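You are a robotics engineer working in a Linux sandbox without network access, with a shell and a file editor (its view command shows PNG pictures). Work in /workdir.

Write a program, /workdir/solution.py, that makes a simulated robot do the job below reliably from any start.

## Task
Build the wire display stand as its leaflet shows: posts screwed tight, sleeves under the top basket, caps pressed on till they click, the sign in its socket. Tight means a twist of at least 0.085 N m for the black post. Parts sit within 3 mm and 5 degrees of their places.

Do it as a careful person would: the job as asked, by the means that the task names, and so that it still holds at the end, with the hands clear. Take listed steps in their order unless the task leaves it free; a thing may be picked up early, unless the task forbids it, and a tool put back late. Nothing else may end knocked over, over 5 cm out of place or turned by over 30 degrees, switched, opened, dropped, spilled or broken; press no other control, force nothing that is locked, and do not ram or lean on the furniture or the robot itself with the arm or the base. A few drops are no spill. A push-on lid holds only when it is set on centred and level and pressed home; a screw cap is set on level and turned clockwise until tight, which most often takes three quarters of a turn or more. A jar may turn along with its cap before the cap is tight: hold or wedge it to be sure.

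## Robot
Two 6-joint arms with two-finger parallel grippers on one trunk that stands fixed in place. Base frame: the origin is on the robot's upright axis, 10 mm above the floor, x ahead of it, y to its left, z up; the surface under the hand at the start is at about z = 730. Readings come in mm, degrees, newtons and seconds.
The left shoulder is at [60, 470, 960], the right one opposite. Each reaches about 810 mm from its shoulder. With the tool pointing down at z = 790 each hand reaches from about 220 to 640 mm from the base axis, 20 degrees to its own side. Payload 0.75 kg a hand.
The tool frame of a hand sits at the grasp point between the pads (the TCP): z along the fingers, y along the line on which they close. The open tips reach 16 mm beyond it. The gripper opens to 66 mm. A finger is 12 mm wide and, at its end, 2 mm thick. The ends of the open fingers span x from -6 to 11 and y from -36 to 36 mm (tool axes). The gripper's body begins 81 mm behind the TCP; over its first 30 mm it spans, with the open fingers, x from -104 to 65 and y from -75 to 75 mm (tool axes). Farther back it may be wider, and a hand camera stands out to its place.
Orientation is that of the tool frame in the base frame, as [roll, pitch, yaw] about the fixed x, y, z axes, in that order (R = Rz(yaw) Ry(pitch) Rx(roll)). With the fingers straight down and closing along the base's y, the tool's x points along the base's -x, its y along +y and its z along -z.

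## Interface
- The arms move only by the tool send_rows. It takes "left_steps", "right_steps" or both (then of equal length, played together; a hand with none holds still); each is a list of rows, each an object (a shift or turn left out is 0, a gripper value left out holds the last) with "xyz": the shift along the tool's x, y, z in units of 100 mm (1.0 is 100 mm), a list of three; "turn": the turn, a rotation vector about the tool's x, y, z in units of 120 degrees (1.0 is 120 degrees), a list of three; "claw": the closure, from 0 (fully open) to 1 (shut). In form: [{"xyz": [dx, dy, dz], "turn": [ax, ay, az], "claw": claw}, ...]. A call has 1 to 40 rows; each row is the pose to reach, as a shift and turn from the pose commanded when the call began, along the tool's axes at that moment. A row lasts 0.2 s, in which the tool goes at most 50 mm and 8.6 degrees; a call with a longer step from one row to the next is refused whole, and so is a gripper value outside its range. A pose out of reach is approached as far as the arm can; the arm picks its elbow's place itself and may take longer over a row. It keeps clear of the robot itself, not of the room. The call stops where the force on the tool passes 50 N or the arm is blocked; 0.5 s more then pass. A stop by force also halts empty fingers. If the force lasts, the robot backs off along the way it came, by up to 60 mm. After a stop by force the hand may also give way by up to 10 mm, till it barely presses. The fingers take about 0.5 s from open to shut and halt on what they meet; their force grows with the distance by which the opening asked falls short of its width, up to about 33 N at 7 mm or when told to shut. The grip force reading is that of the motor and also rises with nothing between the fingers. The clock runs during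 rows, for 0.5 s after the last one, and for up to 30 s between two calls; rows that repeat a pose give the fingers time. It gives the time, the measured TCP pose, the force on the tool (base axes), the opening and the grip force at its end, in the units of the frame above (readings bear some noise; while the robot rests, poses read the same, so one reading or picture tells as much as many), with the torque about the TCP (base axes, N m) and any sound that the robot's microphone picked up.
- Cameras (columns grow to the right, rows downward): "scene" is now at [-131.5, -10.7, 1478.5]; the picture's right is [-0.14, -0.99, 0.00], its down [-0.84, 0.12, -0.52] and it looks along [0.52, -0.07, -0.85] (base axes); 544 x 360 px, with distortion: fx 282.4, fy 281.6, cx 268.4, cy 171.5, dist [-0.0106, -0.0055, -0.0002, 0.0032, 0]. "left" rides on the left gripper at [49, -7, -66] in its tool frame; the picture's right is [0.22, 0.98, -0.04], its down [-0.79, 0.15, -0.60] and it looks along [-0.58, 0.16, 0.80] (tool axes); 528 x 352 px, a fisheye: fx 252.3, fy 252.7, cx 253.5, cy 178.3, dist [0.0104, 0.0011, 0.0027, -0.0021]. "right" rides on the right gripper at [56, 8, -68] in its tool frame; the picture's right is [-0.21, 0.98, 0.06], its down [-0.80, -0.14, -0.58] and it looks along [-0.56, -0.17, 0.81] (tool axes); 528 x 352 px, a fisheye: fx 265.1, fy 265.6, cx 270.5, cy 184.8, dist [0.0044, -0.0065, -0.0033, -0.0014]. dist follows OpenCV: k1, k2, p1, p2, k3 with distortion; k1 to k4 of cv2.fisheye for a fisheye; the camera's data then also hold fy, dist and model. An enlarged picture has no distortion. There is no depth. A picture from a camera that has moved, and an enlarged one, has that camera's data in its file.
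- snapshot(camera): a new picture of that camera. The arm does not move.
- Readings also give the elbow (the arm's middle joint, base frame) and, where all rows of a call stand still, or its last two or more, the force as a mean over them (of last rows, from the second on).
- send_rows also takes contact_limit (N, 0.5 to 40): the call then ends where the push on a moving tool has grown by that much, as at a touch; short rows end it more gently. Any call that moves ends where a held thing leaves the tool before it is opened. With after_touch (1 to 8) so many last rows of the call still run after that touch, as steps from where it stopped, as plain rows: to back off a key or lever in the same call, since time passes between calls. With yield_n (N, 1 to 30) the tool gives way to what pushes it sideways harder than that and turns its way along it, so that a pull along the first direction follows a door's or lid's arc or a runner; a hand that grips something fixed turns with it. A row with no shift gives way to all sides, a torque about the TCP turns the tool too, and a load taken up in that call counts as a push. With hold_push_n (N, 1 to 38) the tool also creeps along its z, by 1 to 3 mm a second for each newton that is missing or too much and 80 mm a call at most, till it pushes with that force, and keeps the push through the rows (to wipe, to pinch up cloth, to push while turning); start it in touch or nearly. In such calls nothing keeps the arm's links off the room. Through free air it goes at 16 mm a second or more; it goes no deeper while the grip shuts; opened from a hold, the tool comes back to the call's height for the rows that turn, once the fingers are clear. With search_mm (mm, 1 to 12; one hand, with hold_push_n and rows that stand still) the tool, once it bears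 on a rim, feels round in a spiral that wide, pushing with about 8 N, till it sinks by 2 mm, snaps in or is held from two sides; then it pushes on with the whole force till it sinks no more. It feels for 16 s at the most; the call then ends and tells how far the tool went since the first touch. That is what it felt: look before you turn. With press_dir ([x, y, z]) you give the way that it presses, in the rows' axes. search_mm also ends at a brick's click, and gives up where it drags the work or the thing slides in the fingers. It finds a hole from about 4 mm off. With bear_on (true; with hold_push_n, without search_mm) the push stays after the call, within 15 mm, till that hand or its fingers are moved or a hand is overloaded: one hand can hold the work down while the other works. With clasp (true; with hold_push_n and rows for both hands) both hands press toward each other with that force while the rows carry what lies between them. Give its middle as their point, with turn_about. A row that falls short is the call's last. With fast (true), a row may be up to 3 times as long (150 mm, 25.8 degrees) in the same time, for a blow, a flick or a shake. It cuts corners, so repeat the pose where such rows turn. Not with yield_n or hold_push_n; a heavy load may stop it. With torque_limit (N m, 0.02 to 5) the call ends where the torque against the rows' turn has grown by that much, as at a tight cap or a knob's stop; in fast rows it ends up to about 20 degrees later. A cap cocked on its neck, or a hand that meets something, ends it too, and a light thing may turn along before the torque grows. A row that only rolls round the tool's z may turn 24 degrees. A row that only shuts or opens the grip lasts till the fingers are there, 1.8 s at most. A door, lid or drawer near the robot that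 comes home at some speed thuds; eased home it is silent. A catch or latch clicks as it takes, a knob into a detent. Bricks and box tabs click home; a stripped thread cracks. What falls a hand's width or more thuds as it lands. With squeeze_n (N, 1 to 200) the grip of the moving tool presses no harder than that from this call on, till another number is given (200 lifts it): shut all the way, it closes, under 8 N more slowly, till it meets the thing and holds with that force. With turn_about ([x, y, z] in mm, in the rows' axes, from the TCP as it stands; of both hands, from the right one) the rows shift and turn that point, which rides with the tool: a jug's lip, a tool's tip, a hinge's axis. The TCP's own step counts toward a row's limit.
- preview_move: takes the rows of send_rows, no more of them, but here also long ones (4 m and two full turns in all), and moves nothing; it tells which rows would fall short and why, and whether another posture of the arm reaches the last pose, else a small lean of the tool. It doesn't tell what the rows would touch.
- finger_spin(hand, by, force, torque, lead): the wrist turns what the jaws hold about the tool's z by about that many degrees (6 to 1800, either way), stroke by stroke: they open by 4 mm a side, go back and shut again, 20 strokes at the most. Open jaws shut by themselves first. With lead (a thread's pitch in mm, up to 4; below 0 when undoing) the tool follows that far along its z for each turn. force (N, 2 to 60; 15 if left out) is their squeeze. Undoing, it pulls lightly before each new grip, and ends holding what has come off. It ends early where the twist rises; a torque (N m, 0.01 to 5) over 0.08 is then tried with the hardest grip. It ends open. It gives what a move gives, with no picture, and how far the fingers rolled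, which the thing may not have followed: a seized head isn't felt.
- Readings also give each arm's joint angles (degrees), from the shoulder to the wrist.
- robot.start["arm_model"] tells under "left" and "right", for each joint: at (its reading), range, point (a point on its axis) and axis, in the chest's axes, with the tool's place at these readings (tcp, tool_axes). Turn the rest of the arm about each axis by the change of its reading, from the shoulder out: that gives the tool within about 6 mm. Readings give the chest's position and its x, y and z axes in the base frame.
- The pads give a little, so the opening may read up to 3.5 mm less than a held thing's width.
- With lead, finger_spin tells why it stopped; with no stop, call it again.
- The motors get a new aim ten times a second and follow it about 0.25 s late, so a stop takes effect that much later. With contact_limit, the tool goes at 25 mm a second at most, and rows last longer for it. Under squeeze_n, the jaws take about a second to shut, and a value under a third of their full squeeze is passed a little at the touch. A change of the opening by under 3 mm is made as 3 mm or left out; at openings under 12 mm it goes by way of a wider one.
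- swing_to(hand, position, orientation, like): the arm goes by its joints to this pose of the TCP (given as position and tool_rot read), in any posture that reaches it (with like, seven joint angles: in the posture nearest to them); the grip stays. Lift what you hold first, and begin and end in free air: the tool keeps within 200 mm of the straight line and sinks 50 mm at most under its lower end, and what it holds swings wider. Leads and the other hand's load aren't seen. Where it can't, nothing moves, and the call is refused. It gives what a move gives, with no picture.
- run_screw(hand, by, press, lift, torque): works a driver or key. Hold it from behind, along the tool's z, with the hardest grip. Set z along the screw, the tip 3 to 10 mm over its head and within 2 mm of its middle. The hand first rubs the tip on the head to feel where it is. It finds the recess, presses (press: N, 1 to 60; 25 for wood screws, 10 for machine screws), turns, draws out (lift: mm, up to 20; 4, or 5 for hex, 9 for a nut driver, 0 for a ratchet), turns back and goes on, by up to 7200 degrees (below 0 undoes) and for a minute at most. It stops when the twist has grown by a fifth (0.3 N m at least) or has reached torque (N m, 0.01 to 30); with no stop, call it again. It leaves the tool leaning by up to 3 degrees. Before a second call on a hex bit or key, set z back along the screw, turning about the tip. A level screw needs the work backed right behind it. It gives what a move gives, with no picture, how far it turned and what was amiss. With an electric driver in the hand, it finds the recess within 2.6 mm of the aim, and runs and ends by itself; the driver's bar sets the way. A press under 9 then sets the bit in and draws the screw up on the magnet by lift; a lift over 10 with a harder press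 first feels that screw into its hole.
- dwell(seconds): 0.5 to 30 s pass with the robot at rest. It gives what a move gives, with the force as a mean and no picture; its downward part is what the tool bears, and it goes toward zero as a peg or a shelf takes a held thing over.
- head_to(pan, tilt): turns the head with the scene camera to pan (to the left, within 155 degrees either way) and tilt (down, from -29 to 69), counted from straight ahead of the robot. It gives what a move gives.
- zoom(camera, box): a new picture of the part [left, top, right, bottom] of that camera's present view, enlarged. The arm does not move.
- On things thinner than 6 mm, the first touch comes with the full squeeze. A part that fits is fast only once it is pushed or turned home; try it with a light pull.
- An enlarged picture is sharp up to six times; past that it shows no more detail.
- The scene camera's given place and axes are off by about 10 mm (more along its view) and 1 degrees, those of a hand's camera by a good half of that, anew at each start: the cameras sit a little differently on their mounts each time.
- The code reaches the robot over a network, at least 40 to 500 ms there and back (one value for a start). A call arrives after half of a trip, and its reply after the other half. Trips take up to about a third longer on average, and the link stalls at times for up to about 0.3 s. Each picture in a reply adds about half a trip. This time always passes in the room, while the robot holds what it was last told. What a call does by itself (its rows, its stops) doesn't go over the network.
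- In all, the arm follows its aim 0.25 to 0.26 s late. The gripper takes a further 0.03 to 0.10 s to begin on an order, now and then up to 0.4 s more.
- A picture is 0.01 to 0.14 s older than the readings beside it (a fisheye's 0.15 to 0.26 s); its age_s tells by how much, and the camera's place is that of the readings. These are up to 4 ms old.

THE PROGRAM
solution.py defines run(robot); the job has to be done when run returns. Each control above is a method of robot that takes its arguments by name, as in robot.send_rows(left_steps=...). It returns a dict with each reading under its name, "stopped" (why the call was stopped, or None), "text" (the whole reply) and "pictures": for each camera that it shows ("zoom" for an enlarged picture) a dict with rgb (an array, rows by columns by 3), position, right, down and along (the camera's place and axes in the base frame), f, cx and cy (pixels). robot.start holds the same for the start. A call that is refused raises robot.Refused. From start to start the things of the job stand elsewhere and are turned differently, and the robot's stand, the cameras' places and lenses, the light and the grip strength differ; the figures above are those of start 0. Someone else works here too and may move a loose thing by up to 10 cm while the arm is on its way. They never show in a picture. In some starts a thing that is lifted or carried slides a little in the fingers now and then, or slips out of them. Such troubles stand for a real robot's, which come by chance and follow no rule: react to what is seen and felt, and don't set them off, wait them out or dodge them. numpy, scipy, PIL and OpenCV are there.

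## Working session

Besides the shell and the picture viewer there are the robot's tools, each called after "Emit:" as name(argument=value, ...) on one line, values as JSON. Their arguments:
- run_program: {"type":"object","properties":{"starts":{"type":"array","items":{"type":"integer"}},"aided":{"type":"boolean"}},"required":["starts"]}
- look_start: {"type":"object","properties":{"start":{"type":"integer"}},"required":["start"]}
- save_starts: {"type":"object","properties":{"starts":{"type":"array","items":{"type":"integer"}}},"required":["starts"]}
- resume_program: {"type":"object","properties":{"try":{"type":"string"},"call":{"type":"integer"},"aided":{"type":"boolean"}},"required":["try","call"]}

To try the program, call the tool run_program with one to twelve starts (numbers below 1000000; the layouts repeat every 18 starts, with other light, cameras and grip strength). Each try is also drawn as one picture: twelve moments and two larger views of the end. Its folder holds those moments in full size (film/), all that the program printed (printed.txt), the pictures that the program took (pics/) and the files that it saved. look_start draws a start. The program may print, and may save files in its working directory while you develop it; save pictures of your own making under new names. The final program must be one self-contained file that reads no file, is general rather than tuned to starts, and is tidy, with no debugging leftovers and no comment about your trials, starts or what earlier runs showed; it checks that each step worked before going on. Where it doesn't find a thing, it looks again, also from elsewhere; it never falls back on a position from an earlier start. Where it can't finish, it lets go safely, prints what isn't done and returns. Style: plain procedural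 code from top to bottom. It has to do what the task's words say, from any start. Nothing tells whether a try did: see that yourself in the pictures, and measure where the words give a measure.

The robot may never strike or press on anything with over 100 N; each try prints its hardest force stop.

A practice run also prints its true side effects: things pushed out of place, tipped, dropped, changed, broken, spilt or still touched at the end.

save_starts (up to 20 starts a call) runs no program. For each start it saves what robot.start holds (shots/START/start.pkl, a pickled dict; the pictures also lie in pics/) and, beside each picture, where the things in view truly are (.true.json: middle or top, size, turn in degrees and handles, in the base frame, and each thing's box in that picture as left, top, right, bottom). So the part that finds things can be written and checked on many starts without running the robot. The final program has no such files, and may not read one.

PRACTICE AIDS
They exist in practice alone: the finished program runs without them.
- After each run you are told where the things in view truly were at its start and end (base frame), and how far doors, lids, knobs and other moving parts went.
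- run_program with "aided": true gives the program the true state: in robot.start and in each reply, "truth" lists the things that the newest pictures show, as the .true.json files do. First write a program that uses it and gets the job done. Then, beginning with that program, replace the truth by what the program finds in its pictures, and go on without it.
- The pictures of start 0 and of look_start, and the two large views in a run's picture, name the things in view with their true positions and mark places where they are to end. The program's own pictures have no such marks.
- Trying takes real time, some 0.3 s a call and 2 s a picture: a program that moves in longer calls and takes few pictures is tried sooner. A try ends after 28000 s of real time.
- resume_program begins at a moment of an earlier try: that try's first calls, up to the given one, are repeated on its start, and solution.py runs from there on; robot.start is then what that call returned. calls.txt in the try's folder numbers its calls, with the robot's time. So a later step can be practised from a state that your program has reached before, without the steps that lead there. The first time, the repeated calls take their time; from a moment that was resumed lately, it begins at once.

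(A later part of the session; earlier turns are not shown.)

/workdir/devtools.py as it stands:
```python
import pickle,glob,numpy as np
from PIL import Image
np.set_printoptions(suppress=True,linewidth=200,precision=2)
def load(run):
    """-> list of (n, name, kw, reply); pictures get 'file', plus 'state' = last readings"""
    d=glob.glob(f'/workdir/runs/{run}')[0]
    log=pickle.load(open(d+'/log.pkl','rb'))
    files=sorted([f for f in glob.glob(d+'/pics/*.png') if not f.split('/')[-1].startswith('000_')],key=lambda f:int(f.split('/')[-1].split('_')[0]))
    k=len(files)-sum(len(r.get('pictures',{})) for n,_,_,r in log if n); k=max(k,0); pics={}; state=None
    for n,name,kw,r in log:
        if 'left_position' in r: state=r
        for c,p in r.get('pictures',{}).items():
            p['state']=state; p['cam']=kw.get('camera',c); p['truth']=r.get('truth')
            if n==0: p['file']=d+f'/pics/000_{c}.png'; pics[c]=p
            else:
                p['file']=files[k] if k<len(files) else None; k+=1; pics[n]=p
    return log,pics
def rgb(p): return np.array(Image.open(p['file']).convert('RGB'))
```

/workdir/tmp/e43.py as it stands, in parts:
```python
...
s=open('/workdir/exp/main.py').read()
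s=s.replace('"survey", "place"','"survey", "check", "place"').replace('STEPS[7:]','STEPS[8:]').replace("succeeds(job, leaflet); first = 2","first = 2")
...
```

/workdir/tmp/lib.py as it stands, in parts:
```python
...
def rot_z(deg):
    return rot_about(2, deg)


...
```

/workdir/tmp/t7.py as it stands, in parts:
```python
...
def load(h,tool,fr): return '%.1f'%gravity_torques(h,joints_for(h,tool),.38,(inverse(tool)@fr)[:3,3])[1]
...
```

Emit:
run_program(starts=[110,111,112,113,118,119,120,123,124,126,133,134], aided=true)

```text
start 110: the program ran to its end; ended at 2647 s after 1578 calls; force stops 0; side effects: none; picture: runs/045_start110/film.png
truly, at the start (base frame, mm): stand base middle [644.0, 150.0, 769.0], turned -80.0 degrees; top basket middle [458.0, 158.0, 748.0], turned -90.0 degrees; price sign middle [548.0, -42.0, 777.0], turned -78.0 degrees; tapered sleeve middle [324.0, 61.0, 749.0], turned 34.0 degrees; tapered sleeve middle [314.0, -127.0, 749.0], turned -161.0 degrees; tapered sleeve middle [422.0, -174.0, 749.0], turned -42.0 degrees; tapered sleeve middle [365.0, -163.0, 749.0], turned -7.0 degrees; black post middle [511.0, 418.0, 814.0], turned 32.0 degrees; post cap middle [341.0, -86.0, 744.0], turned 177.0 degrees; black post middle [562.0, 402.0, 814.0], turned -151.0 degrees; black post middle [614.0, 385.0, 814.0], turned -13.0 degrees; post cap middle [515.0, -169.0, 744.0], turned -5.0 degrees; black post middle [666.0, 368.0, 814.0], turned 30.0 degrees; post cap middle [665.0, -146.0, 744.0], turned -178.0 degrees; cork parts board middle [469.0, -58.0, 745.0], turned -78.0 degrees; post holder middle [588.0, 393.0, 752.0], turned -108.0 degrees
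truly, at the end (base frame, mm): stand base middle [404.0, 205.0, 769.0], turned -96.0 degrees; top basket middle [404.0, 204.0, 905.0], turned -96.0 degrees; price sign middle [470.0, 197.0, 937.0], turned -95.0 degrees; tapered sleeve middle [474.0, 307.0, 903.0], turned 73.0 degrees; tapered sleeve middle [356.0, 319.0, 903.0], turned -95.0 degrees; tapered sleeve middle [453.0, 91.0, 903.0], turned 8.0 degrees; black post middle [356.0, 319.0, 867.0], turned -72.0 degrees; post cap middle [356.0, 319.0, 940.0], turned -143.0 degrees; black post middle [474.0, 307.0, 867.0], turned 108.0 degrees; post cap middle [474.0, 307.0, 940.0], turned -87.0 degrees; black post middle [335.0, 102.0, 867.0], turned -128.0 degrees; post cap middle [335.0, 102.0, 940.0], turned 110.0 degrees; black post middle [453.0, 91.0, 867.0], turned -88.0 degrees; post cap middle [453.0, 91.0, 940.0], turned -118.0 degrees; desk lamp middle [535.0, -419.0, 1124.0], turned -123.0 degrees; post holder middle [588.0, 393.0, 752.0], turned -108.0 degrees
truly, parts that move: desk lamp switch slides from 0 (shut) to 2 (open) mm: -0 at the start, -0 to -0 on the way, -0 at the end; ink pad lid turns from 0 (shut) to 175 (open) degrees: -0 at the start, -0 to -0 on the way, -0 at the end
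Setback: the base is stuck.
Setback: the sign does not sit right.
Setback: the sign does not sit right.
Setback: the sign does not sit right.
Setback: the sign does not sit right.
Setback: the sign does not sit right.
Setback: the sign does not sit right.
undone: fit the sign []
real 3281 s, cpu 201 s

start 111: the program ran to its end; ended at 2153 s after 1501 calls; force stops 0; side effects: none; picture: runs/045_start111/film.png
truly, at the start (base frame, mm): stand base middle [589.0, 101.0, 770.0], turned 78.0 degrees; top basket middle [398.0, 102.0, 749.0], turned -86.0 degrees; price sign middle [513.0, -143.0, 778.0], turned -97.0 degrees; tapered sleeve middle [617.0, -114.0, 750.0], turned -45.0 degrees; tapered sleeve middle [306.0, -103.0, 750.0], turned -62.0 degrees; tapered sleeve middle [392.0, -217.0, 750.0], turned -174.0 degrees; tapered sleeve middle [590.0, -203.0, 750.0], turned 126.0 degrees; black post middle [405.0, 336.0, 813.0], turned -8.0 degrees; post cap middle [443.0, -166.0, 749.0], turned 122.0 degrees; black post middle [453.0, 356.0, 813.0], turned 26.0 degrees; post cap middle [546.0, -64.0, 745.0], turned 93.0 degrees; black post middle [502.0, 376.0, 813.0], turned -40.0 degrees; post cap middle [417.0, -131.0, 749.0], turned 4.0 degrees; black post middle [550.0, 396.0, 813.0], turned -144.0 degrees; post cap middle [318.0, -195.0, 745.0], turned -94.0 degrees; cork parts board middle [436.0, -134.0, 746.0], turned -97.0 degrees
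truly, at the end (base frame, mm): stand base middle [365.0, 59.0, 770.0], turned 81.0 degrees; top basket middle [365.0, 60.0, 900.0], turned -99.0 degrees; price sign middle [428.0, 50.0, 930.0], turned -99.0 degrees; tapered sleeve middle [404.0, -53.0, 898.0], turned 117.0 degrees; black post middle [404.0, -53.0, 864.0], turned 158.0 degrees; post cap middle [404.0, -53.0, 933.0], turned -157.0 degrees; black post middle [438.0, 153.0, 864.0], turned 124.0 degrees; black post middle [292.0, -34.0, 864.0], turned -24.0 degrees; desk lamp middle [484.0, -443.0, 1126.0], turned -148.0 degrees; desk lamp switch middle [483.0, -529.0, 920.0], slid to -0.0 (shut 0.0, open 2.0); post holder middle [477.0, 366.0, 753.0], turned -67.0 degrees; red tray middle [419.0, 521.0, 743.0], turned -50.0 degrees; cork parts board middle [436.0, -135.0, 746.0], turned -97.0 degrees; ink pad lid middle [469.0, -722.0, 912.0], turned to -0.0 degrees (shut 0.0, open 175.0)
truly, parts that move: light switch rocker turns from -7 (shut) to 7 (open) degrees: 7 at the start, 7 to 7 on the way, 7 at the end; desk lamp switch slides from 0 (shut) to 2 (open) mm: -0 at the start, -0 to -0 on the way, -0 at the end; ink pad lid turns from 0 (shut) to 175 (open) degrees: -0 at the start, -0 to -0 on the way, -0 at the end
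Setback: the cap is not where it was.
DONE []
real 2815 s, cpu 172 s

start 112: the program ran to its end; ended at 2261 s after 1350 calls; force stops 0; side effects: none; picture: runs/045_start112/film.png
truly, at the start (base frame, mm): stand base middle [592.0, 39.0, 763.0], turned -95.0 degrees; top basket middle [394.0, 22.0, 743.0], turned -87.0 degrees; price sign middle [527.0, -217.0, 771.0], turned -92.0 degrees; tapered sleeve middle [389.0, -295.0, 744.0], turned -63.0 degrees; tapered sleeve middle [663.0, -217.0, 744.0], turned -164.0 degrees; tapered sleeve middle [324.0, -246.0, 744.0], turned -85.0 degrees; tapered sleeve middle [466.0, -303.0, 744.0], turned 105.0 degrees; black post middle [438.0, 242.0, 807.0], turned -179.0 degrees; post cap middle [320.0, -297.0, 739.0], turned 75.0 degrees; black post middle [481.0, 273.0, 807.0], turned -145.0 degrees; post cap middle [315.0, -170.0, 739.0], turned -172.0 degrees; black post middle [523.0, 304.0, 807.0], turned -42.0 degrees; post cap middle [623.0, -137.0, 739.0], turned 118.0 degrees; black post middle [566.0, 335.0, 807.0], turned -60.0 degrees; post cap middle [643.0, -278.0, 739.0], turned -109.0 degrees; cork parts board middle [450.0, -213.0, 740.0], turned -92.0 degrees
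truly, at the end (base frame, mm): stand base middle [383.0, 29.0, 763.0], turned -94.0 degrees; top basket middle [383.0, 29.0, 894.0], turned -94.0 degrees; price sign middle [447.0, 24.0, 925.0], turned -94.0 degrees; tapered sleeve middle [432.0, -80.0, 893.0], turned -98.0 degrees; black post middle [432.0, -80.0, 858.0], turned -44.0 degrees; post cap middle [448.0, 129.0, 928.0], turned -103.0 degrees; black post middle [318.0, -71.0, 858.0], turned -9.0 degrees; post cap middle [432.0, -80.0, 928.0], turned -160.0 degrees; black post middle [448.0, 129.0, 858.0], turned 78.0 degrees; post cap middle [334.0, 138.0, 928.0], turned 138.0 degrees; black post middle [334.0, 138.0, 858.0], turned 75.0 degrees; post cap middle [318.0, -71.0, 928.0], turned -24.0 degrees; red tray middle [370.0, 419.0, 737.0], turned -93.0 degrees; desk lamp middle [525.0, -512.0, 1119.0], turned -72.0 degrees; post holder middle [501.0, 289.0, 746.0], turned -53.0 degrees; cork parts board middle [448.0, -213.0, 740.0], turned -93.0 degrees
truly, parts that move: desk lamp switch slides from 0 (shut) to 2 (open) mm: -0 at the start, -0 to -0 on the way, -0 at the end
Setback: the cap does not click.
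Setback: the right arm cannot swing: it found no way there; nothing moved.
DONE []
real 2925 s, cpu 144 s

start 113: the program ran to its end; ended at 1869 s after 1288 calls; force stops 0; side effects: none; picture: runs/045_start113/film.png
truly, at the start (base frame, mm): stand base middle [605.0, -51.0, 775.0], turned -80.0 degrees; top basket middle [426.0, -1.0, 754.0], turned -77.0 degrees; price sign middle [542.0, -268.0, 783.0], turned -100.0 degrees; tapered sleeve middle [462.0, -346.0, 755.0], turned 83.0 degrees; tapered sleeve middle [684.0, -296.0, 755.0], turned 65.0 degrees; tapered sleeve middle [488.0, -147.0, 755.0], turned -148.0 degrees; tapered sleeve middle [325.0, -326.0, 755.0], turned 180.0 degrees; black post middle [514.0, 192.0, 818.0], turned -165.0 degrees; post cap middle [568.0, -334.0, 750.0], turned -104.0 degrees; black post middle [567.0, 190.0, 818.0], turned -83.0 degrees; post cap middle [396.0, -345.0, 750.0], turned 24.0 degrees; black post middle [620.0, 188.0, 818.0], turned -84.0 degrees; post cap middle [425.0, -157.0, 750.0], turned -3.0 degrees; black post middle [673.0, 185.0, 818.0], turned 165.0 degrees; post cap middle [617.0, -278.0, 750.0], turned 30.0 degrees; price block middle [410.0, 586.0, 763.0], turned -45.0 degrees
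truly, at the end (base frame, mm): stand base middle [399.0, 18.0, 775.0], turned -95.0 degrees; top basket middle [399.0, 19.0, 907.0], turned -95.0 degrees; price sign middle [463.0, 13.0, 937.0], turned -95.0 degrees; tapered sleeve middle [447.0, -92.0, 905.0], turned 172.0 degrees; black post middle [466.0, 118.0, 870.0], turned 148.0 degrees; post cap middle [333.0, -82.0, 940.0], turned 175.0 degrees; black post middle [351.0, 129.0, 870.0], turned -126.0 degrees; post cap middle [466.0, 118.0, 940.0], turned -155.0 degrees; black post middle [333.0, -82.0, 870.0], turned -157.0 degrees; post cap middle [351.0, 129.0, 940.0], turned -94.0 degrees; black post middle [447.0, -92.0, 870.0], turned 103.0 degrees; post cap middle [447.0, -92.0, 940.0], turned 25.0 degrees; red tray middle [438.0, 415.0, 748.0], turned -96.0 degrees; cork parts board middle [465.0, -254.0, 751.0], turned -100.0 degrees; desk lamp middle [521.0, -507.0, 1130.0], turned -128.0 degrees; price block middle [410.0, 586.0, 763.0], turned -45.0 degrees
DONE []
real 2494 s, cpu 136 s

start 118: the program ran to its end; ended at 1887 s after 1336 calls; force stops 0; side effects: none; picture: runs/045_start118/film.png
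truly, at the start (base frame, mm): stand base middle [595.0, 23.0, 770.0], turned -90.0 degrees; top basket middle [415.0, 7.0, 750.0], turned -85.0 degrees; price sign middle [561.0, -214.0, 779.0], turned -81.0 degrees; tapered sleeve middle [649.0, -133.0, 751.0], turned 158.0 degrees; tapered sleeve middle [674.0, -209.0, 751.0], turned -18.0 degrees; tapered sleeve middle [545.0, -306.0, 751.0], turned 118.0 degrees; tapered sleeve middle [482.0, -254.0, 754.0], turned 50.0 degrees; black post middle [462.0, 270.0, 815.0], turned 25.0 degrees; post cap middle [444.0, -229.0, 750.0], turned 56.0 degrees; black post middle [512.0, 250.0, 815.0], turned 102.0 degrees; post cap middle [347.0, -248.0, 746.0], turned 101.0 degrees; black post middle [561.0, 230.0, 815.0], turned -110.0 degrees; post cap middle [483.0, -144.0, 746.0], turned 95.0 degrees; black post middle [611.0, 210.0, 815.0], turned 105.0 degrees; post cap middle [658.0, -256.0, 746.0], turned -144.0 degrees; post holder middle [536.0, 240.0, 753.0], turned -112.0 degrees
truly, at the end (base frame, mm): stand base middle [400.0, 14.0, 770.0], turned -88.0 degrees; top basket middle [401.0, 14.0, 904.0], turned -88.0 degrees; price sign middle [467.0, 17.0, 935.0], turned -86.0 degrees; tapered sleeve middle [337.0, 118.0, 902.0], turned -147.0 degrees; tapered sleeve middle [462.0, -90.0, 902.0], turned -11.0 degrees; tapered sleeve middle [346.0, -95.0, 902.0], turned 101.0 degrees; black post middle [346.0, -95.0, 867.0], turned -166.0 degrees; post cap middle [462.0, -90.0, 938.0], turned 69.0 degrees; black post middle [337.0, 118.0, 867.0], turned -81.0 degrees; black post middle [453.0, 123.0, 867.0], turned 80.0 degrees; black post middle [462.0, -90.0, 867.0], turned -92.0 degrees; red tray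 middle [385.0, 424.0, 744.0], turned -83.0 degrees; price block middle [312.0, 513.0, 758.0], turned -114.0 degrees; cork parts board middle [497.0, -224.0, 747.0], turned -69.0 degrees; post holder middle [537.0, 240.0, 753.0], turned -112.0 degrees; folded orange t-shirt middle [568.0, 482.0, 767.0]
DONE []
real 2729 s, cpu 141 s

start 119: the program ran to its end; ended at 1935 s after 1437 calls; force stops 0; side effects: none; picture: runs/045_start119/film.png
truly, at the start (base frame, mm): stand base middle [605.0, 48.0, 769.0], turned -69.0 degrees; top basket middle [437.0, -24.0, 749.0], turned -80.0 degrees; price sign middle [564.0, -195.0, 777.0], turned -82.0 degrees; tapered sleeve middle [358.0, -173.0, 750.0], turned 127.0 degrees; tapered sleeve middle [556.0, -307.0, 750.0], turned 83.0 degrees; tapered sleeve middle [728.0, -229.0, 750.0], turned -113.0 degrees; tapered sleeve middle [650.0, -186.0, 750.0], turned 7.0 degrees; black post middle [487.0, 225.0, 811.0], turned -49.0 degrees; post cap middle [439.0, -318.0, 745.0], turned -118.0 degrees; black post middle [532.0, 250.0, 811.0], turned 119.0 degrees; post cap middle [650.0, -261.0, 745.0], turned -64.0 degrees; black post middle [576.0, 274.0, 811.0], turned -15.0 degrees; post cap middle [390.0, -331.0, 745.0], turned -80.0 degrees; black post middle [621.0, 299.0, 811.0], turned 42.0 degrees; post cap middle [323.0, 29.0, 745.0], turned 122.0 degrees; price block middle [351.0, 533.0, 757.0], turned -115.0 degrees
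truly, at the end (base frame, mm): stand base middle [406.0, 3.0, 769.0], turned -115.0 degrees; top basket middle [406.0, 3.0, 896.0], turned -115.0 degrees; price sign middle [462.0, -24.0, 926.0], turned -115.0 degrees; tapered sleeve middle [312.0, -66.0, 894.0], turned -163.0 degrees; tapered sleeve middle [500.0, 72.0, 894.0], turned -83.0 degrees; black post middle [312.0, -66.0, 861.0], turned 154.0 degrees; post cap middle [413.0, -113.0, 929.0], turned -131.0 degrees; black post middle [500.0, 71.0, 861.0], turned -36.0 degrees; post cap middle [312.0, -66.0, 929.0], turned -29.0 degrees; black post middle [399.0, 119.0, 861.0], turned -139.0 degrees; post cap middle [399.0, 119.0, 929.0], turned 68.0 degrees; black post middle [413.0, -113.0, 861.0], turned -39.0 degrees; post cap middle [500.0, 71.0, 929.0], turned 126.0 degrees; red tray middle [363.0, 431.0, 744.0], turned -98.0 degrees; price block middle [351.0, 533.0, 757.0], turned -115.0 degrees; cork parts board middle [490.0, -205.0, 746.0], turned -82.0 degrees
Setback: the post is not between the fingers.
Setback: the sign or the stand is not to be seen where it should be.
DONE []
real 2729 s, cpu 205 s

start 120: the program ran to its end; ended at 1885 s after 1334 calls; force stops 0; side effects: none; picture: runs/045_start120/film.png
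truly, at the start (base frame, mm): stand base middle [595.0, 123.0, 762.0], turned -111.0 degrees; top basket middle [408.0, 116.0, 742.0], turned -96.0 degrees; price sign middle [523.0, -126.0, 770.0], turned -104.0 degrees; tapered sleeve middle [309.0, 175.0, 743.0], turned -68.0 degrees; tapered sleeve middle [631.0, -108.0, 743.0], turned -79.0 degrees; tapered sleeve middle [334.0, -190.0, 743.0], turned 31.0 degrees; tapered sleeve middle [594.0, -81.0, 743.0], turned 68.0 degrees; black post middle [457.0, 288.0, 805.0], turned 30.0 degrees; post cap middle [473.0, -135.0, 742.0], turned -139.0 degrees; black post middle [507.0, 302.0, 805.0], turned 58.0 degrees; post cap middle [322.0, -24.0, 739.0], turned 15.0 degrees; black post middle [556.0, 316.0, 805.0], turned -82.0 degrees; post cap middle [392.0, -194.0, 739.0], turned 113.0 degrees; black post middle [605.0, 330.0, 805.0], turned 124.0 degrees; post cap middle [426.0, -55.0, 742.0], turned -15.0 degrees; cork parts board middle [449.0, -108.0, 739.0], turned -104.0 degrees
truly, at the end (base frame, mm): stand base middle [394.0, 99.0, 762.0], turned -110.0 degrees; top basket middle [393.0, 100.0, 890.0], turned -110.0 degrees; price sign middle [453.0, 79.0, 920.0], turned -108.0 degrees; tapered sleeve middle [411.0, -16.0, 888.0], turned -74.0 degrees; tapered sleeve middle [306.0, 23.0, 888.0], turned 130.0 degrees; black post middle [411.0, -16.0, 855.0], turned 17.0 degrees; post cap middle [411.0, -16.0, 923.0], turned -83.0 degrees; black post middle [306.0, 22.0, 855.0], turned 33.0 degrees; post cap middle [481.0, 176.0, 923.0], turned 122.0 degrees; black post middle [481.0, 176.0, 855.0], turned -81.0 degrees; black post middle [376.0, 215.0, 855.0], turned 139.0 degrees; post cap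 middle [376.0, 215.0, 923.0], turned -61.0 degrees; desk lamp middle [466.0, -412.0, 1119.0], turned -138.0 degrees; post holder middle [531.0, 309.0, 746.0], turned -74.0 degrees; red tray middle [375.0, 565.0, 737.0], turned -78.0 degrees; cork parts board middle [451.0, -108.0, 739.0], turned -104.0 degrees
DONE []
real 2518 s, cpu 165 s

start 123: the program ran to its end; ended at 2121 s after 1461 calls; force stops 0; side effects: none; picture: runs/045_start123/film.png
truly, at the start (base frame, mm): stand base middle [601.0, 73.0, 782.0], turned -87.0 degrees; top basket middle [414.0, 76.0, 760.0], turned -96.0 degrees; price sign middle [552.0, -131.0, 790.0], turned -91.0 degrees; tapered sleeve middle [349.0, -222.0, 761.0], turned 110.0 degrees; tapered sleeve middle [628.0, -136.0, 761.0], turned -90.0 degrees; tapered sleeve middle [477.0, -80.0, 765.0], turned 117.0 degrees; tapered sleeve middle [594.0, -230.0, 761.0], turned 25.0 degrees; black post middle [438.0, 334.0, 827.0], turned -82.0 degrees; post cap middle [338.0, -128.0, 757.0], turned -159.0 degrees; black post middle [485.0, 307.0, 827.0], turned 164.0 degrees; post cap middle [392.0, -172.0, 760.0], turned 57.0 degrees; black post middle [532.0, 280.0, 827.0], turned 63.0 degrees; post cap middle [392.0, -248.0, 757.0], turned -150.0 degrees; black post middle [579.0, 252.0, 827.0], turned 105.0 degrees; post cap middle [447.0, -227.0, 757.0], turned 41.0 degrees; post holder middle [509.0, 293.0, 764.0], turned -120.0 degrees
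truly, at the end (base frame, mm): stand base middle [417.0, 74.0, 782.0], turned -117.0 degrees; top basket middle [417.0, 74.0, 918.0], turned -117.0 degrees; price sign middle [477.0, 45.0, 949.0], turned -115.0 degrees; tapered sleeve middle [315.0, 4.0, 916.0], turned 118.0 degrees; tapered sleeve middle [519.0, 144.0, 916.0], turned 85.0 degrees; tapered sleeve middle [421.0, -50.0, 916.0], turned 70.0 degrees; black post middle [421.0, -50.0, 880.0], turned 177.0 degrees; black post middle [519.0, 144.0, 880.0], turned 85.0 degrees; black post middle [413.0, 198.0, 880.0], turned -17.0 degrees; black post middle [315.0, 4.0, 880.0], turned 5.0 degrees; desk lamp middle [544.0, -386.0, 1136.0], turned -131.0 degrees; desk lamp switch middle [567.0, -468.0, 930.0], slid to -0.0 (shut 0.0, open 2.0); red tray middle [333.0, 498.0, 755.0], turned -59.0 degrees; post holder middle [509.0, 293.0, 764.0], turned -120.0 degrees; cork parts board middle [471.0, -130.0, 757.0], turned -91.0 degrees; price block middle [310.0, 675.0, 761.0], turned -65.0 degrees
truly, parts that move: desk lamp switch slides from 0 (shut) to 2 (open) mm: -0 at the start, -0 to -0 on the way, -0 at the end
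DONE []
real 2868 s, cpu 154 s

start 124: the program ran to its end; ended at 2227 s after 1326 calls; force stops 0; side effects: none; picture: runs/045_start124/film.png
truly, at the start (base frame, mm): stand base middle [618.0, -111.0, 774.0], turned -110.0 degrees; top basket middle [450.0, -95.0, 754.0], turned -103.0 degrees; price sign middle [529.0, -288.0, 781.0], turned -90.0 degrees; tapered sleeve middle [337.0, -140.0, 755.0], turned 176.0 degrees; tapered sleeve middle [643.0, -355.0, 755.0], turned -76.0 degrees; tapered sleeve middle [547.0, -247.0, 758.0], turned -98.0 degrees; tapered sleeve middle [440.0, -371.0, 755.0], turned 42.0 degrees; black post middle [453.0, 198.0, 816.0], turned -25.0 degrees; post cap middle [631.0, -295.0, 750.0], turned -73.0 degrees; black post middle [503.0, 194.0, 816.0], turned -84.0 degrees; post cap middle [478.0, -362.0, 750.0], turned -25.0 degrees; black post middle [554.0, 190.0, 816.0], turned 34.0 degrees; post cap middle [602.0, -319.0, 750.0], turned -121.0 degrees; black post middle [605.0, 186.0, 816.0], turned 1.0 degrees; post cap middle [326.0, -264.0, 750.0], turned 157.0 degrees; cork parts board middle [454.0, -288.0, 751.0], turned -90.0 degrees
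truly, at the end (base frame, mm): stand base middle [400.0, 12.0, 774.0], turned -101.0 degrees; top basket middle [399.0, 13.0, 901.0], turned -101.0 degrees; price sign middle [460.0, 1.0, 931.0], turned -101.0 degrees; tapered sleeve middle [474.0, 102.0, 899.0], turned -180.0 degrees; tapered sleeve middle [435.0, -98.0, 899.0], turned -62.0 degrees; tapered sleeve middle [326.0, -78.0, 899.0], turned 43.0 degrees; black post middle [326.0, -78.0, 866.0], turned 145.0 degrees; post cap middle [326.0, -78.0, 934.0], turned -79.0 degrees; black post middle [474.0, 102.0, 866.0], turned 105.0 degrees; post cap middle [364.0, 123.0, 934.0], turned 93.0 degrees; black post middle [364.0, 123.0, 866.0], turned -143.0 degrees; post cap middle [436.0, -99.0, 934.0], turned -111.0 degrees; black post middle [436.0, -99.0, 866.0], turned 145.0 degrees; post cap middle [474.0, 102.0, 934.0], turned 175.0 degrees; red tray middle [375.0, 398.0, 748.0], turned -69.0 degrees; cork parts board middle [454.0, -288.0, 751.0], turned -91.0 degrees
Setback: the basket is not where it was.
Setback: the basket is not where it was.
Setback: the left hand does not get hold of the base (24.2 mm).
DONE []
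real 2863 s, cpu 201 s

start 126: the program ran to its end; ended at 2396 s after 1622 calls; force stops 0; side effects: none; picture: runs/045_start126/film.png
truly, at the start (base frame, mm): stand base middle [617.0, 105.0, 764.0], turned -95.0 degrees; top basket middle [435.0, 87.0, 742.0], turned -96.0 degrees; price sign middle [569.0, -148.0, 772.0], turned -94.0 degrees; tapered sleeve middle [406.0, -219.0, 743.0], turned 65.0 degrees; tapered sleeve middle [474.0, -234.0, 743.0], turned 125.0 degrees; tapered sleeve middle [657.0, -83.0, 743.0], turned -73.0 degrees; tapered sleeve middle [653.0, -168.0, 743.0], turned -88.0 degrees; black post middle [475.0, 311.0, 809.0], turned -175.0 degrees; post cap middle [355.0, -112.0, 738.0], turned 54.0 degrees; black post middle [530.0, 314.0, 809.0], turned -22.0 degrees; post cap middle [382.0, -160.0, 742.0], turned 94.0 degrees; black post middle [585.0, 317.0, 809.0], turned -13.0 degrees; post cap middle [317.0, 27.0, 738.0], turned 90.0 degrees; black post middle [640.0, 320.0, 809.0], turned 18.0 degrees; post cap middle [406.0, -92.0, 742.0], turned 75.0 degrees; post holder middle [557.0, 316.0, 746.0], turned -87.0 degrees
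truly, at the end (base frame, mm): stand base middle [418.0, 57.0, 764.0], turned -105.0 degrees; top basket middle [417.0, 56.0, 901.0], turned -105.0 degrees; price sign middle [484.0, 39.0, 933.0], turned -105.0 degrees; tapered sleeve middle [447.0, -66.0, 899.0], turned -81.0 degrees; black post middle [504.0, 147.0, 863.0], turned 160.0 degrees; post cap middle [504.0, 147.0, 936.0], turned 70.0 degrees; black post middle [388.0, 178.0, 863.0], turned -42.0 degrees; post cap middle [331.0, -34.0, 936.0], turned 129.0 degrees; black post middle [331.0, -34.0, 863.0], turned -87.0 degrees; post cap middle [447.0, -65.0, 936.0], turned 102.0 degrees; black post middle [447.0, -65.0, 863.0], turned -41.0 degrees; desk lamp middle [553.0, -450.0, 1118.0], turned -54.0 degrees; red tray middle [394.0, 521.0, 736.0], turned -120.0 degrees; post holder middle [557.0, 316.0, 746.0], turned -87.0 degrees; desk lamp switch middle [639.0, -445.0, 912.0], slid to -0.0 (shut 0.0, open 2.0); cork parts board middle [487.0, -141.0, 739.0], turned -93.0 degrees
truly, parts that move: desk lamp switch slides from 0 (shut) to 2 (open) mm: -0 at the start, -0 to -0 on the way, -0 at the end
Setback: the left hand was stopped.
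Setback: the left hand was stopped.
DONE []
real 3038 s, cpu 189 s

start 133: the program ran to its end; ended at 2004 s after 1402 calls; force stops 0; side effects: none; picture: runs/045_start133/film.png
truly, at the start (base frame, mm): stand base middle [601.0, 92.0, 778.0], turned -78.0 degrees; top basket middle [435.0, 39.0, 757.0], turned -86.0 degrees; price sign middle [539.0, -153.0, 785.0], turned -83.0 degrees; tapered sleeve middle [504.0, -241.0, 758.0], turned 87.0 degrees; tapered sleeve middle [496.0, -191.0, 762.0], turned 28.0 degrees; black post middle [382.0, 280.0, 820.0], turned -169.0 degrees; post cap middle [416.0, -146.0, 757.0], turned 98.0 degrees; black post middle [433.0, 291.0, 820.0], turned -35.0 degrees; black post middle [484.0, 301.0, 820.0], turned 51.0 degrees; post cap middle [336.0, -159.0, 754.0], turned -94.0 degrees; black post middle [534.0, 312.0, 820.0], turned -102.0 degrees; post cap middle [433.0, -230.0, 754.0], turned 136.0 degrees; hold tag middle [401.0, -802.0, 906.0], turned -84.0 degrees; ink pad lid middle [532.0, -682.0, 920.0], turned to -0.0 degrees (shut 0.0, open 175.0); ink pad middle [532.0, -682.0, 912.0], turned 46.0 degrees; rubber stamp middle [570.0, -852.0, 945.0], turned -67.0 degrees
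truly, at the end (base frame, mm): stand base middle [405.0, 42.0, 778.0], turned -101.0 degrees; top basket middle [406.0, 42.0, 907.0], turned -101.0 degrees; price sign middle [469.0, 30.0, 937.0], turned -100.0 degrees; tapered sleeve middle [442.0, -70.0, 905.0], turned 37.0 degrees; black post middle [330.0, -49.0, 871.0], turned 28.0 degrees; black post middle [369.0, 155.0, 871.0], turned -174.0 degrees; post cap middle [441.0, -70.0, 940.0], turned 105.0 degrees; black post middle [480.0, 133.0, 871.0], turned -107.0 degrees; black post middle [441.0, -70.0, 871.0], turned 88.0 degrees; post holder middle [458.0, 296.0, 761.0], turned -78.0 degrees; red tray middle [367.0, 482.0, 752.0], turned -88.0 degrees; desk lamp middle [574.0, -458.0, 1134.0], turned -50.0 degrees; cork parts board middle [475.0, -152.0, 754.0], turned -85.0 degrees; desk lamp switch middle [659.0, -448.0, 928.0], slid to -0.0 (shut 0.0, open 2.0); price block middle [394.0, 645.0, 767.0], turned -34.0 degrees; folded orange t-shirt middle [557.0, 566.0, 775.0]
truly, parts that move: ink pad lid turns from 0 (shut) to 175 (open) degrees: -0 at the start, -0 to -0 on the way, -0 at the end; desk lamp switch slides from 0 (shut) to 2 (open) mm: -0 at the start, -0 to -0 on the way, -0 at the end
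Setback: the base is not where it was slid to.
DONE []
real 2696 s, cpu 176 s

start 134: the program ran to its end; ended at 2496 s after 1559 calls; force stops 0; side effects: none; picture: runs/045_start134/film.png
truly, at the start (base frame, mm): stand base middle [624.0, -133.0, 774.0], turned -98.0 degrees; top basket middle [451.0, -103.0, 753.0], turned -94.0 degrees; price sign middle [555.0, -322.0, 782.0], turned -98.0 degrees; tapered sleeve middle [342.0, -285.0, 754.0], turned 75.0 degrees; tapered sleeve middle [489.0, -424.0, 754.0], turned 49.0 degrees; tapered sleeve middle [653.0, -294.0, 754.0], turned 147.0 degrees; tapered sleeve middle [643.0, -354.0, 754.0], turned 114.0 degrees; black post middle [444.0, 98.0, 817.0], turned -13.0 degrees; post cap middle [562.0, -371.0, 753.0], turned -111.0 degrees; black post middle [495.0, 86.0, 817.0], turned -84.0 degrees; post cap middle [344.0, -398.0, 749.0], turned -33.0 degrees; black post middle [546.0, 74.0, 817.0], turned -103.0 degrees; post cap middle [348.0, -140.0, 749.0], turned -101.0 degrees; black post middle [597.0, 62.0, 817.0], turned 24.0 degrees; post cap middle [559.0, -432.0, 749.0], turned -43.0 degrees; post holder middle [521.0, 80.0, 757.0], turned -103.0 degrees
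truly, at the end (base frame, mm): stand base middle [433.0, -17.0, 774.0], turned -82.0 degrees; top basket middle [433.0, -16.0, 905.0], turned -82.0 degrees; price sign middle [497.0, -6.0, 936.0], turned 99.0 degrees; tapered sleeve middle [475.0, 95.0, 903.0], turned 98.0 degrees; tapered sleeve middle [391.0, -129.0, 903.0], turned 41.0 degrees; tapered sleeve middle [505.0, -113.0, 903.0], turned 96.0 degrees; black post middle [504.0, -113.0, 869.0], turned -19.0 degrees; post cap middle [504.0, -113.0, 939.0], turned 150.0 degrees; black post middle [361.0, 78.0, 869.0], turned -56.0 degrees; black post middle [475.0, 95.0, 869.0], turned 172.0 degrees; post cap middle [475.0, 95.0, 939.0], turned -103.0 degrees; black post middle [391.0, -129.0, 869.0], turned -70.0 degrees; post cap middle [391.0, -129.0, 939.0], turned -51.0 degrees; red tray middle [447.0, 385.0, 748.0], turned -81.0 degrees; cork parts board middle [481.0, -311.0, 750.0], turned -98.0 degrees; price block middle [502.0, 469.0, 763.0], turned -78.0 degrees
truly, parts that move: desk lamp switch slides from 0 (shut) to 2 (open) mm: -0 at the start, -0 to -0 on the way, -0 at the end
Setback: the right hand was stopped.
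DONE []
real 3224 s, cpu 192 s
```

```bash
cd /workdir; for s in 110 111 112 119 124 126 133 134; do echo == $s; grep -v '  fit' runs/045_start$s/notes.txt | grep -B2 TROUBLE | cut -c1-190 | head -14; done; grep -h overhang runs/045_*/notes.txt | tr '\n' ';'
```

```text
== 110
342 grip left base 15.20 [-0.71  0.   -0.73]
343 stop stopped in row 39 (left hand): the held thing left the tool; the commanded pose is now the measured one
343 TROUBLE slide_base > drag_base <run_path>.Trouble: the base is stuck
--
1470 overhang 2.88
1486 second look sign True [17.88 -0.03  0.09]
1486 TROUBLE fit_part <run_path>.Trouble: the sign does not sit right
--
1500 overhang -0.14
1504 second look sign True [18.14 -0.25  0.38]
1504 TROUBLE fit_part <run_path>.Trouble: the sign does not sit right
--
1518 overhang 0.06
1522 second look sign True [17.78 -0.44  0.25]
== 111
1252 MARK cap1
1252 fetch cap 2 right 4.39 40.00
1264 TROUBLE fit_part > fetch > take > take_hold > close_in <run_path>.Trouble: the cap is not where it was
== 112
1056 press 52 [-1.71  4.32  1.22] [ 0.5  1.  40.5] False
1061 pressed [0.74 0.85 0.08]
1061 TROUBLE fit_part > press_home <run_path>.Trouble: the cap does not click
--
1190 refused it found no way there; nothing moved
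1192 refused it found no way there; nothing moved
1192 TROUBLE fit_part > fetch > take > take_hold > close_in > come_above > travel > swing > swing > swing > swing <run_path>.Trouble: the right arm cannot swing: it found no way there; nothi
== 119
612 stroke 2 [ 0.68 -0.23 -1.38] True -131.80 [0.03] [-0.1  -1.68  1.75]
621 stroke 3 [-0.74  0.22 -1.6 ] True -132.26 [0.] [-1.37 -1.34  0.76]
633 TROUBLE fit_part > screw_in <run_path>.Trouble: the post is not between the fingers
--
1334 grip right sign 2.40 [-0.88  0.   -0.28]
1336 MARK has-sign0
1345 TROUBLE fit_part > insert > see <run_path>.Trouble: the sign or the stand is not to be seen where it should be
== 124
172 MARK check
172 MARK place
182 TROUBLE park_basket > relay > take > take_hold > close_in <run_path>.Trouble: the basket is not where it was
189 shelf base 0.86 [-0.72  0.77  0.57 -0.03  0.04  0.24]
194 shelf basket 0.80 [-1.63  2.33  0.36  0.49 -0.39  0.18]
202 TROUBLE park_basket > relay > take > take_hold > close_in <run_path>.Trouble: the basket is not where it was
--
242 walk left 9.36 2 [-141.96  104.93    0.     -0.     -0.     45.29] 36.15
256 close in base [-0.54  0.82  0.02]
257 TROUBLE slide_base > drag_base > take_hold > grip <run_path>.Trouble: the left hand does not get hold of the base (24.2 mm)
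== 126
161 grip left basket 3.60 [-0.4  -0.   -0.53]
162 stop stopped in row 6 (left hand): the held thing left the tool; the commanded pose is now the measured one
162 TROUBLE park_basket > relay > take > rise > slide_to <run_path>.Trouble: the left hand was stopped
--
187 grip left basket 2.00 [-0.21  0.   -0.57]
188 stop stopped in row 7 (left hand): the held thing left the tool; the commanded pose is now the measured one
188 TROUBLE park_basket > relay > take > rise > slide_to <run_path>.Trouble: the left hand was stopped
== 133
224 dragged right 14.60
232 shelf base 0.37 [-21.44 -23.24   1.02  -0.02  -0.24   3.67]
233 TROUBLE slide_base > drag_base <run_path>.Trouble: the base is not where it was slid to
== 134
319 grip right basket 3.40 [ 0.86  0.   -0.28]
320 stop stopped in row 6 (right hand): the held thing left the tool; the commanded pose is now the measured one
320 TROUBLE park_basket > relay > take > rise > slide_to <run_path>.Trouble: the right hand was stopped
1432 overhang -5.52;1447 overhang -3.70;1458 overhang 3.18;1470 overhang 2.88;1500 overhang -0.14;1518 overhang 0.06;1536 overhang -0.09;1554 overhang 0.40;1572 overhang 0.12;1491 overhang -0.02;1340 overhang -0.51;1281 overhang -0.83;1327 overhang 0.22;1396 overhang -3.23;1409 overhang 2.34;1423 overhang -2.61;1433 overhang 0.97;1324 overhang -0.42;1453 overhang -0.38;1320 overhang 0.46;1611 overhang 0.05;1395 overhang 0.15;1552 overhang 0.49;
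```

```bash
cd /workdir/tmp && cat > r1.py <<'E'
from off import *
run,a,b=sys.argv[1],int(sys.argv[2]),int(sys.argv[3])
log=pickle.load(open(glob.glob('../runs/'+run)[0]+'/log.pkl','rb'))
last=None
for k,name,kw,r in log:
    if a<=k<=b:
        T={t['name']:t for t in r.get('truth') or []}
        if 'price sign' in T and 'top basket' in T and 'left_width' in r:
            B=T['top basket']; s=T['price sign']; o='%s %s %s w %.0f %.0f'%(s['tilt'],np.round((rot_z(-B['yaw'])@(np.array(s['centre'])-B['centre']))-[0,67.6*B['size'][0]/248,0],1),B['centre'],r['left_width'],r['right_width'])
            if o!=last: print(k,name,o)
            last=o
E
python r1.py 045_start110 1420 1486; python r1.py 045_start119 1388 1440; awk '$1>=1428 && $1<=1486' ../runs/045_start110/notes.txt | cut -c1-100
```

```text
1420 send_rows 0 [ 1.2 -0.7 52. ] [404.0, 204.0, 905.0] w 3 66
1421 send_rows 1 [ 0.1 -0.7 45. ] [404.0, 204.0, 905.0] w 3 66
1425 send_rows 0 [-0.   0.3 32. ] [404.0, 204.0, 905.0] w 3 66
1426 dwell 1 [-0.   0.3 32. ] [404.0, 204.0, 905.0] w 3 66
1428 send_rows 4 [ 0.3 -2.7 32. ] [404.0, 204.0, 905.0] w 22 66
1429 send_rows 5 [ 0.3 -2.7 32. ] [404.0, 204.0, 905.0] w 22 66
1437 send_rows 5 [ 0.3 -2.7 32. ] [404.0, 204.0, 905.0] w 36 66
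1443 send_rows 2 [ 0.2 -1.7 32. ] [404.0, 204.0, 905.0] w 8 66
1444 send_rows 3 [ 0.2 -1.7 32. ] [404.0, 204.0, 905.0] w 36 66
1454 send_rows 3 [-0.1  1.3 32. ] [404.0, 204.0, 905.0] w 5 66
1455 send_rows 5 [-0.3  2.3 32. ] [404.0, 204.0, 905.0] w 36 66
1466 send_rows 2 [-0.1  1.3 32. ] [404.0, 204.0, 905.0] w 4 66
1467 send_rows 2 [-0.1  1.3 32. ] [404.0, 204.0, 905.0] w 36 66
1478 send_rows 0 [ 0.1 -0.7 32. ] [404.0, 204.0, 905.0] w 3 66
1479 send_rows 0 [ 0.1 -0.7 32. ] [404.0, 204.0, 905.0] w 36 66
1483 send_rows 0 [ 0.1 -0.7 32. ] [404.0, 204.0, 905.0] w 66 66
1389 send_rows 0 [ 0.8 -0.5 30. ] [406.0, 3.0, 896.0] w 66 2
1392 send_rows 3 [ 0.3 -1.9 30. ] [406.0, 3.0, 896.0] w 66 22
1399 send_rows 3 [ 0.3 -1.9 30. ] [406.0, 3.0, 896.0] w 66 35
1405 send_rows 2 [ 0.4  0.4 30. ] [406.0, 3.0, 896.0] w 66 7
1406 send_rows 2 [ 0.4  0.4 30. ] [406.0, 3.0, 896.0] w 66 36
1419 send_rows 2 [ 0.3 -1.9 30. ] [406.0, 3.0, 896.0] w 66 6
1420 send_rows 2 [ 0.3 -1.9 30. ] [406.0, 3.0, 896.0] w 66 36
1429 send_rows 0 [ 0.8 -0.5 30. ] [406.0, 3.0, 896.0] w 66 4
1430 send_rows 1 [ 0.8 -0.5 30. ] [406.0, 3.0, 896.0] w 66 36
1432   fit 1431 sign 0.99 140 [ 5.1  -0.05 -0.2 ] [1.31 0.73 0.06]
1432   fit 1431 basket 0.72 402 [0.12 0.04 0.08] [0.57 0.69 0.4 ]
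1432   fit 1432 sign 0.89 296 [ 4.99  0.09 -0.01] [-0.72  0.71 -0.37]
1432   fit 1432 basket 0.81 693 [-0.01  0.02  0.01] [-0.2   0.01 -0.16]
1432 placed sign [1.37 0.64 5.17]
1432 MARK on-sign0
1432 overhang -5.52
1441   fit 1441 sign 1.00 91 [ 0.59  0.05 -0.06] [-0.11 -0.12 -0.25]
1441   fit 1441 basket 0.81 515 [ 0.05 -0.04 -0.12] [-0.31 -0.49  0.45]
1441   fit 1441 sign 1.00 91 [-0.08  0.04  0.  ] [-0.03 -0.11 -0.03]
1441   fit 1441 basket 0.80 514 [ 0.05 -0.03 -0.01] [-0.06  0.06  0.22]
1447   fit 1447 sign 0.99 142 [-1.79  0.01  0.07] [-0.4  -0.11  0.55]
1447   fit 1447 basket 0.77 489 [0.05 0.03 0.04] [-0.    0.1   0.05]
1447   fit 1447 sign 0.99 142 [ 0.09  0.09 -0.  ] [-0.37  0.11  0.43]
1447   fit 1447 basket 0.76 509 [0.06 0.02 0.01] [-0.   -0.    0.01]
1447 overhang -3.70
1451   fit 1451 sign 0.97 139 [ 0.02 -0.01 -0.03] [-0.09 -0.02  2.05]
1451   fit 1451 basket 0.67 433 [0.09 0.03 0.04] [-0.12  2.12  0.05]
1451   fit 1451 sign 0.97 138 [ 0.01  0.06 -0.01] [-0.16  0.02  1.49]
1451   fit 1451 basket 0.68 438 [ 0.07  0.03 -0.  ] [-0.03  0.08  0.11]
1458   fit 1458 sign 0.91 86 [-7.87  0.1  -0.01] [ 0.13 -1.08  0.52]
1458   fit 1458 basket 0.71 457 [0.08 0.02 0.03] [0.12 0.17 0.01]
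1458   fit 1458 sign 0.89 85 [-0.17  0.02  0.02] [-0.04 -0.17 -0.03]
1458   fit 1458 basket 0.67 460 [0.07 0.02 0.  ] [-0.    0.01  0.01]
1458 overhang 3.18
1462   fit 1462 sign 0.88 84 [-0.01 -0.03  0.  ] [-0.21 -0.25  0.  ]
1462   fit 1462 basket 0.65 430 [ 0.25 -0.52  0.06] [18.15 -0.21 -0.5 ]
1462   fit 1462 sign 0.88 84 [-0.17  0.06  0.02] [-0.08 -0.21 -0.06]
1462   fit 1462 basket 0.65 428 [ 0.03  0.65 -0.04] [-0.01 -0.08  0.03]
1470   fit 1470 sign 0.93 99 [ 1.94 -0.17  0.75] [-0.01 -0.   -0.38]
1470   fit 1470 basket 0.82 466 [-0.13  0.69 -0.19] [-0.07 -2.29  0.25]
1470   fit 1470 sign 0.93 99 [-0.16 -0.05  0.01] [-0.06 -0.18 -0.3 ]
1470   fit 1470 basket 0.82 467 [ 0.04  0.24 -0.01] [-0.03 -0.01  0.1 ]
1470 overhang 2.88
1474   fit 1474 sign 0.93 99 [-0.08 -0.05 -0.  ] [-0.05 -0.16 -0.28]
1474   fit 1474 basket 0.82 471 [ 0.07  0.21 -0.02] [-0.05 -0.04  0.12]
1474   fit 1474 sign 0.93 99 [-0.13 -0.04 -0.01] [-0.08 -0.12 -0.31]
1474   fit 1474 basket 0.82 471 [ 0.04  0.15 -0.01] [-0.03  0.01  0.09]
1482   fit 1482 sign 0.92 97 [ 2.2  -0.05 -0.36] [ 0.09 -0.37  0.01]
1482   fit 1482 basket 0.66 365 [0.07 0.1  0.11] [0.18 2.26 0.18]
1482   fit 1482 sign 0.92 97 [-0.27 -0.06 -0.01] [ 0.04 -0.39 -0.01]
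1482   fit 1482 basket 0.66 366 [0.07 0.08 0.01] [-0.04  0.09  0.15]
1486   fit 1486 sign 0.87 198 [-0.13  0.23 -0.03] [-0.35  0.17 -2.08]
1486   fit 1486 base 0.71 1354 [ 0.53  0.08 -0.06] [-0.29 -0.56 -0.25]
1486 second look sign True [17.88 -0.03  0.09]
1486 TROUBLE fit_part <run_path>.Trouble: the sign does not sit right
```

```bash
cd /workdir/tmp && n(){ echo "== $1"; awk -v a=$2 -v b=$3 '$1>=a && $1<=b' ../runs/045_start$1/notes.txt | cut -c1-125; }; n 111 1253 1285 | head -8; n 112 1046 1095 | grep -v '  fit'; n 119 622 636; n 119 1337 1360 | head -12; n 124 173 182; n 124 245 266; n 133 225 245
```

```text
== 111
1261   fit 1261 cap 0.17 50 [-0.45 -2.63  0.02] [-7.18  4.68  5.31]
1264   fit 1264 cap 0.28 81 [-1.34 -1.39  0.02] [-5.15  5.32  5.62]
1264 TROUBLE fit_part > fetch > take > take_hold > close_in <run_path>.Trouble: the cap is not where it was
1273 shelf base 0.55 [ 0.56 -0.6  -1.3  -0.09 -0.25  0.03]
1274   fit 1274 base 0.75 1514 [-0.26 -0.31 -0.11] [-0.2  -0.78  2.29]
== 112
1049 press 10 [-1.96  1.2   0.18] [-0.2 -0.6  6.6] False
1050 press 16 [-1.73  1.73  0.4 ] [ 1.7  2.4 13.1] False
1051 press 22 [-1.89  1.88  0.46] [-0.6 -1.4 15.4] False
1052 press 28 [-2.71  2.81  0.27] [-4.3 -6.6 20.6] False
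1053 press 34 [-2.39  3.48  0.52] [ 1.3  2.  25.4] False
1054 press 40 [-2.05  3.89  0.74] [ 1.2  2.  38.3] False
1055 press 46 [-2.02  3.96  1.03] [-2.7 -4.7 35.4] False
1056 press 52 [-1.71  4.32  1.22] [ 0.5  1.  40.5] False
1061 pressed [0.74 0.85 0.08]
1061 TROUBLE fit_part > press_home <run_path>.Trouble: the cap does not click
1068 shelf base 0.82 [-0.06  0.41 -0.6  -0.12  0.16 -0.01]
1079 identify cap [0.99] [314.14 -70.49 919.11] 0.17
1087 press 10 [1.44 1.58 1.47] [ 1.3  1.1 10.6] False
1088 press 16 [1.47 1.44 1.78] [ 2.6  2.9 13.1] False
1089 press 22 [1.62 1.27 1.9 ] [ 0.  -0.9 15.9] False
1090 press 28 [1.71 1.53 2.08] [-3.6 -5.5 20.9] False
1091 press 34 [1.86 2.04 2.27] [ 0.2  1.3 27.7] False
1092 heard: snap
1092 press 40 [2.16 2.73 1.49] [-4.  -6.  28.2] True
== 119
624   fit 624 base 0.60 189 [ 0.06 -0.07  0.07] [-0.47  0.85 -0.18]
633 TROUBLE fit_part > screw_in <run_path>.Trouble: the post is not between the fingers
== 119
1338   fit 1338 sign 0.64 43 [ 0.05  0.17 -0.27] [-3.63 -1.34 -3.36]
1345   fit 1344 sign 0.97 68 [-0.2  -0.27  0.24] [3.98 0.57 4.39]
1345   fit 1344 basket 0.88 443 [0.13 0.05 0.04] [ 1.11 -0.37 -0.21]
1345   fit 1345 sign 0.52 12 [-0.04  3.28  0.04] [-1.82 -0.93  0.55]
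1345   fit 1345 basket 0.81 789 [-0.04  0.02  0.11] [0.29 0.49 0.85]
1345   fit 1344 sign 0.97 68 [-0.09 -0.08  0.1 ] [ 0.05 -0.09 -0.07]
1345   fit 1344 basket 0.89 447 [ 0.09  0.03 -0.  ] [-0.06 -0.02 -0.22]
1345   fit 1345 sign 0.62 8 [0.05 0.1  0.07] [-1.14  0.85 -1.01]
1345   fit 1345 basket 0.80 786 [-0.01  0.    0.07] [-0.88  0.83  0.81]
1345 TROUBLE fit_part > insert > see <run_path>.Trouble: the sign or the stand is not to be seen where it should be
1356 shelf base 0.51 [-0.12 -0.73  0.45 -0.14 -0.09 -0.07]
== 124
179   fit 179 basket 0.47 476 [-0.82 -0.84  0.13] [1.86 1.88 0.21]
182   fit 182 basket 0.41 361 [ 0.15 -0.04 -0.06] [-0.15  0.66 -0.24]
182 TROUBLE park_basket > relay > take > take_hold > close_in <run_path>.Trouble: the basket is not where it was
== 124
249   fit 249 base 0.80 233 [-0.07  0.14 -0.16] [1.28 0.04 0.07]
252   fit 252 base 0.80 233 [0.   0.05 0.  ] [ 0.13 -0.07  0.51]
256 close in base [-0.54  0.82  0.02]
257 TROUBLE slide_base > drag_base > take_hold > grip <run_path>.Trouble: the left hand does not get hold of the base (24.2 m
266 shelf base 0.63 [-0.83  1.57  0.65 -0.02  0.15  0.26]
== 133
232 shelf base 0.37 [-21.44 -23.24   1.02  -0.02  -0.24   3.67]
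233   fit 233 base 0.24 118 [ 0.02  0.06 -0.07] [ 0.2  -0.17 -0.29]
233 TROUBLE slide_base > drag_base <run_path>.Trouble: the base is not where it was slid to
239 shelf base 0.65 [19.29 29.71 -0.01  0.24 -0.33  0.07]
240   fit 240 base 0.85 466 [ 0.05  0.3  -0.07] [ 0.18 -0.45  0.57]
244 shelf basket 0.55 [-4.15 -0.08  0.26  0.15  0.47 -2.37]
245   fit 245 basket 0.54 613 [ 0.27 -0.16  0.  ] [ 0.05  0.25 -0.74]
245 walk left 3.28 2 [-26.14 -21.41   0.    -0.     0.    13.02] 6.07
```

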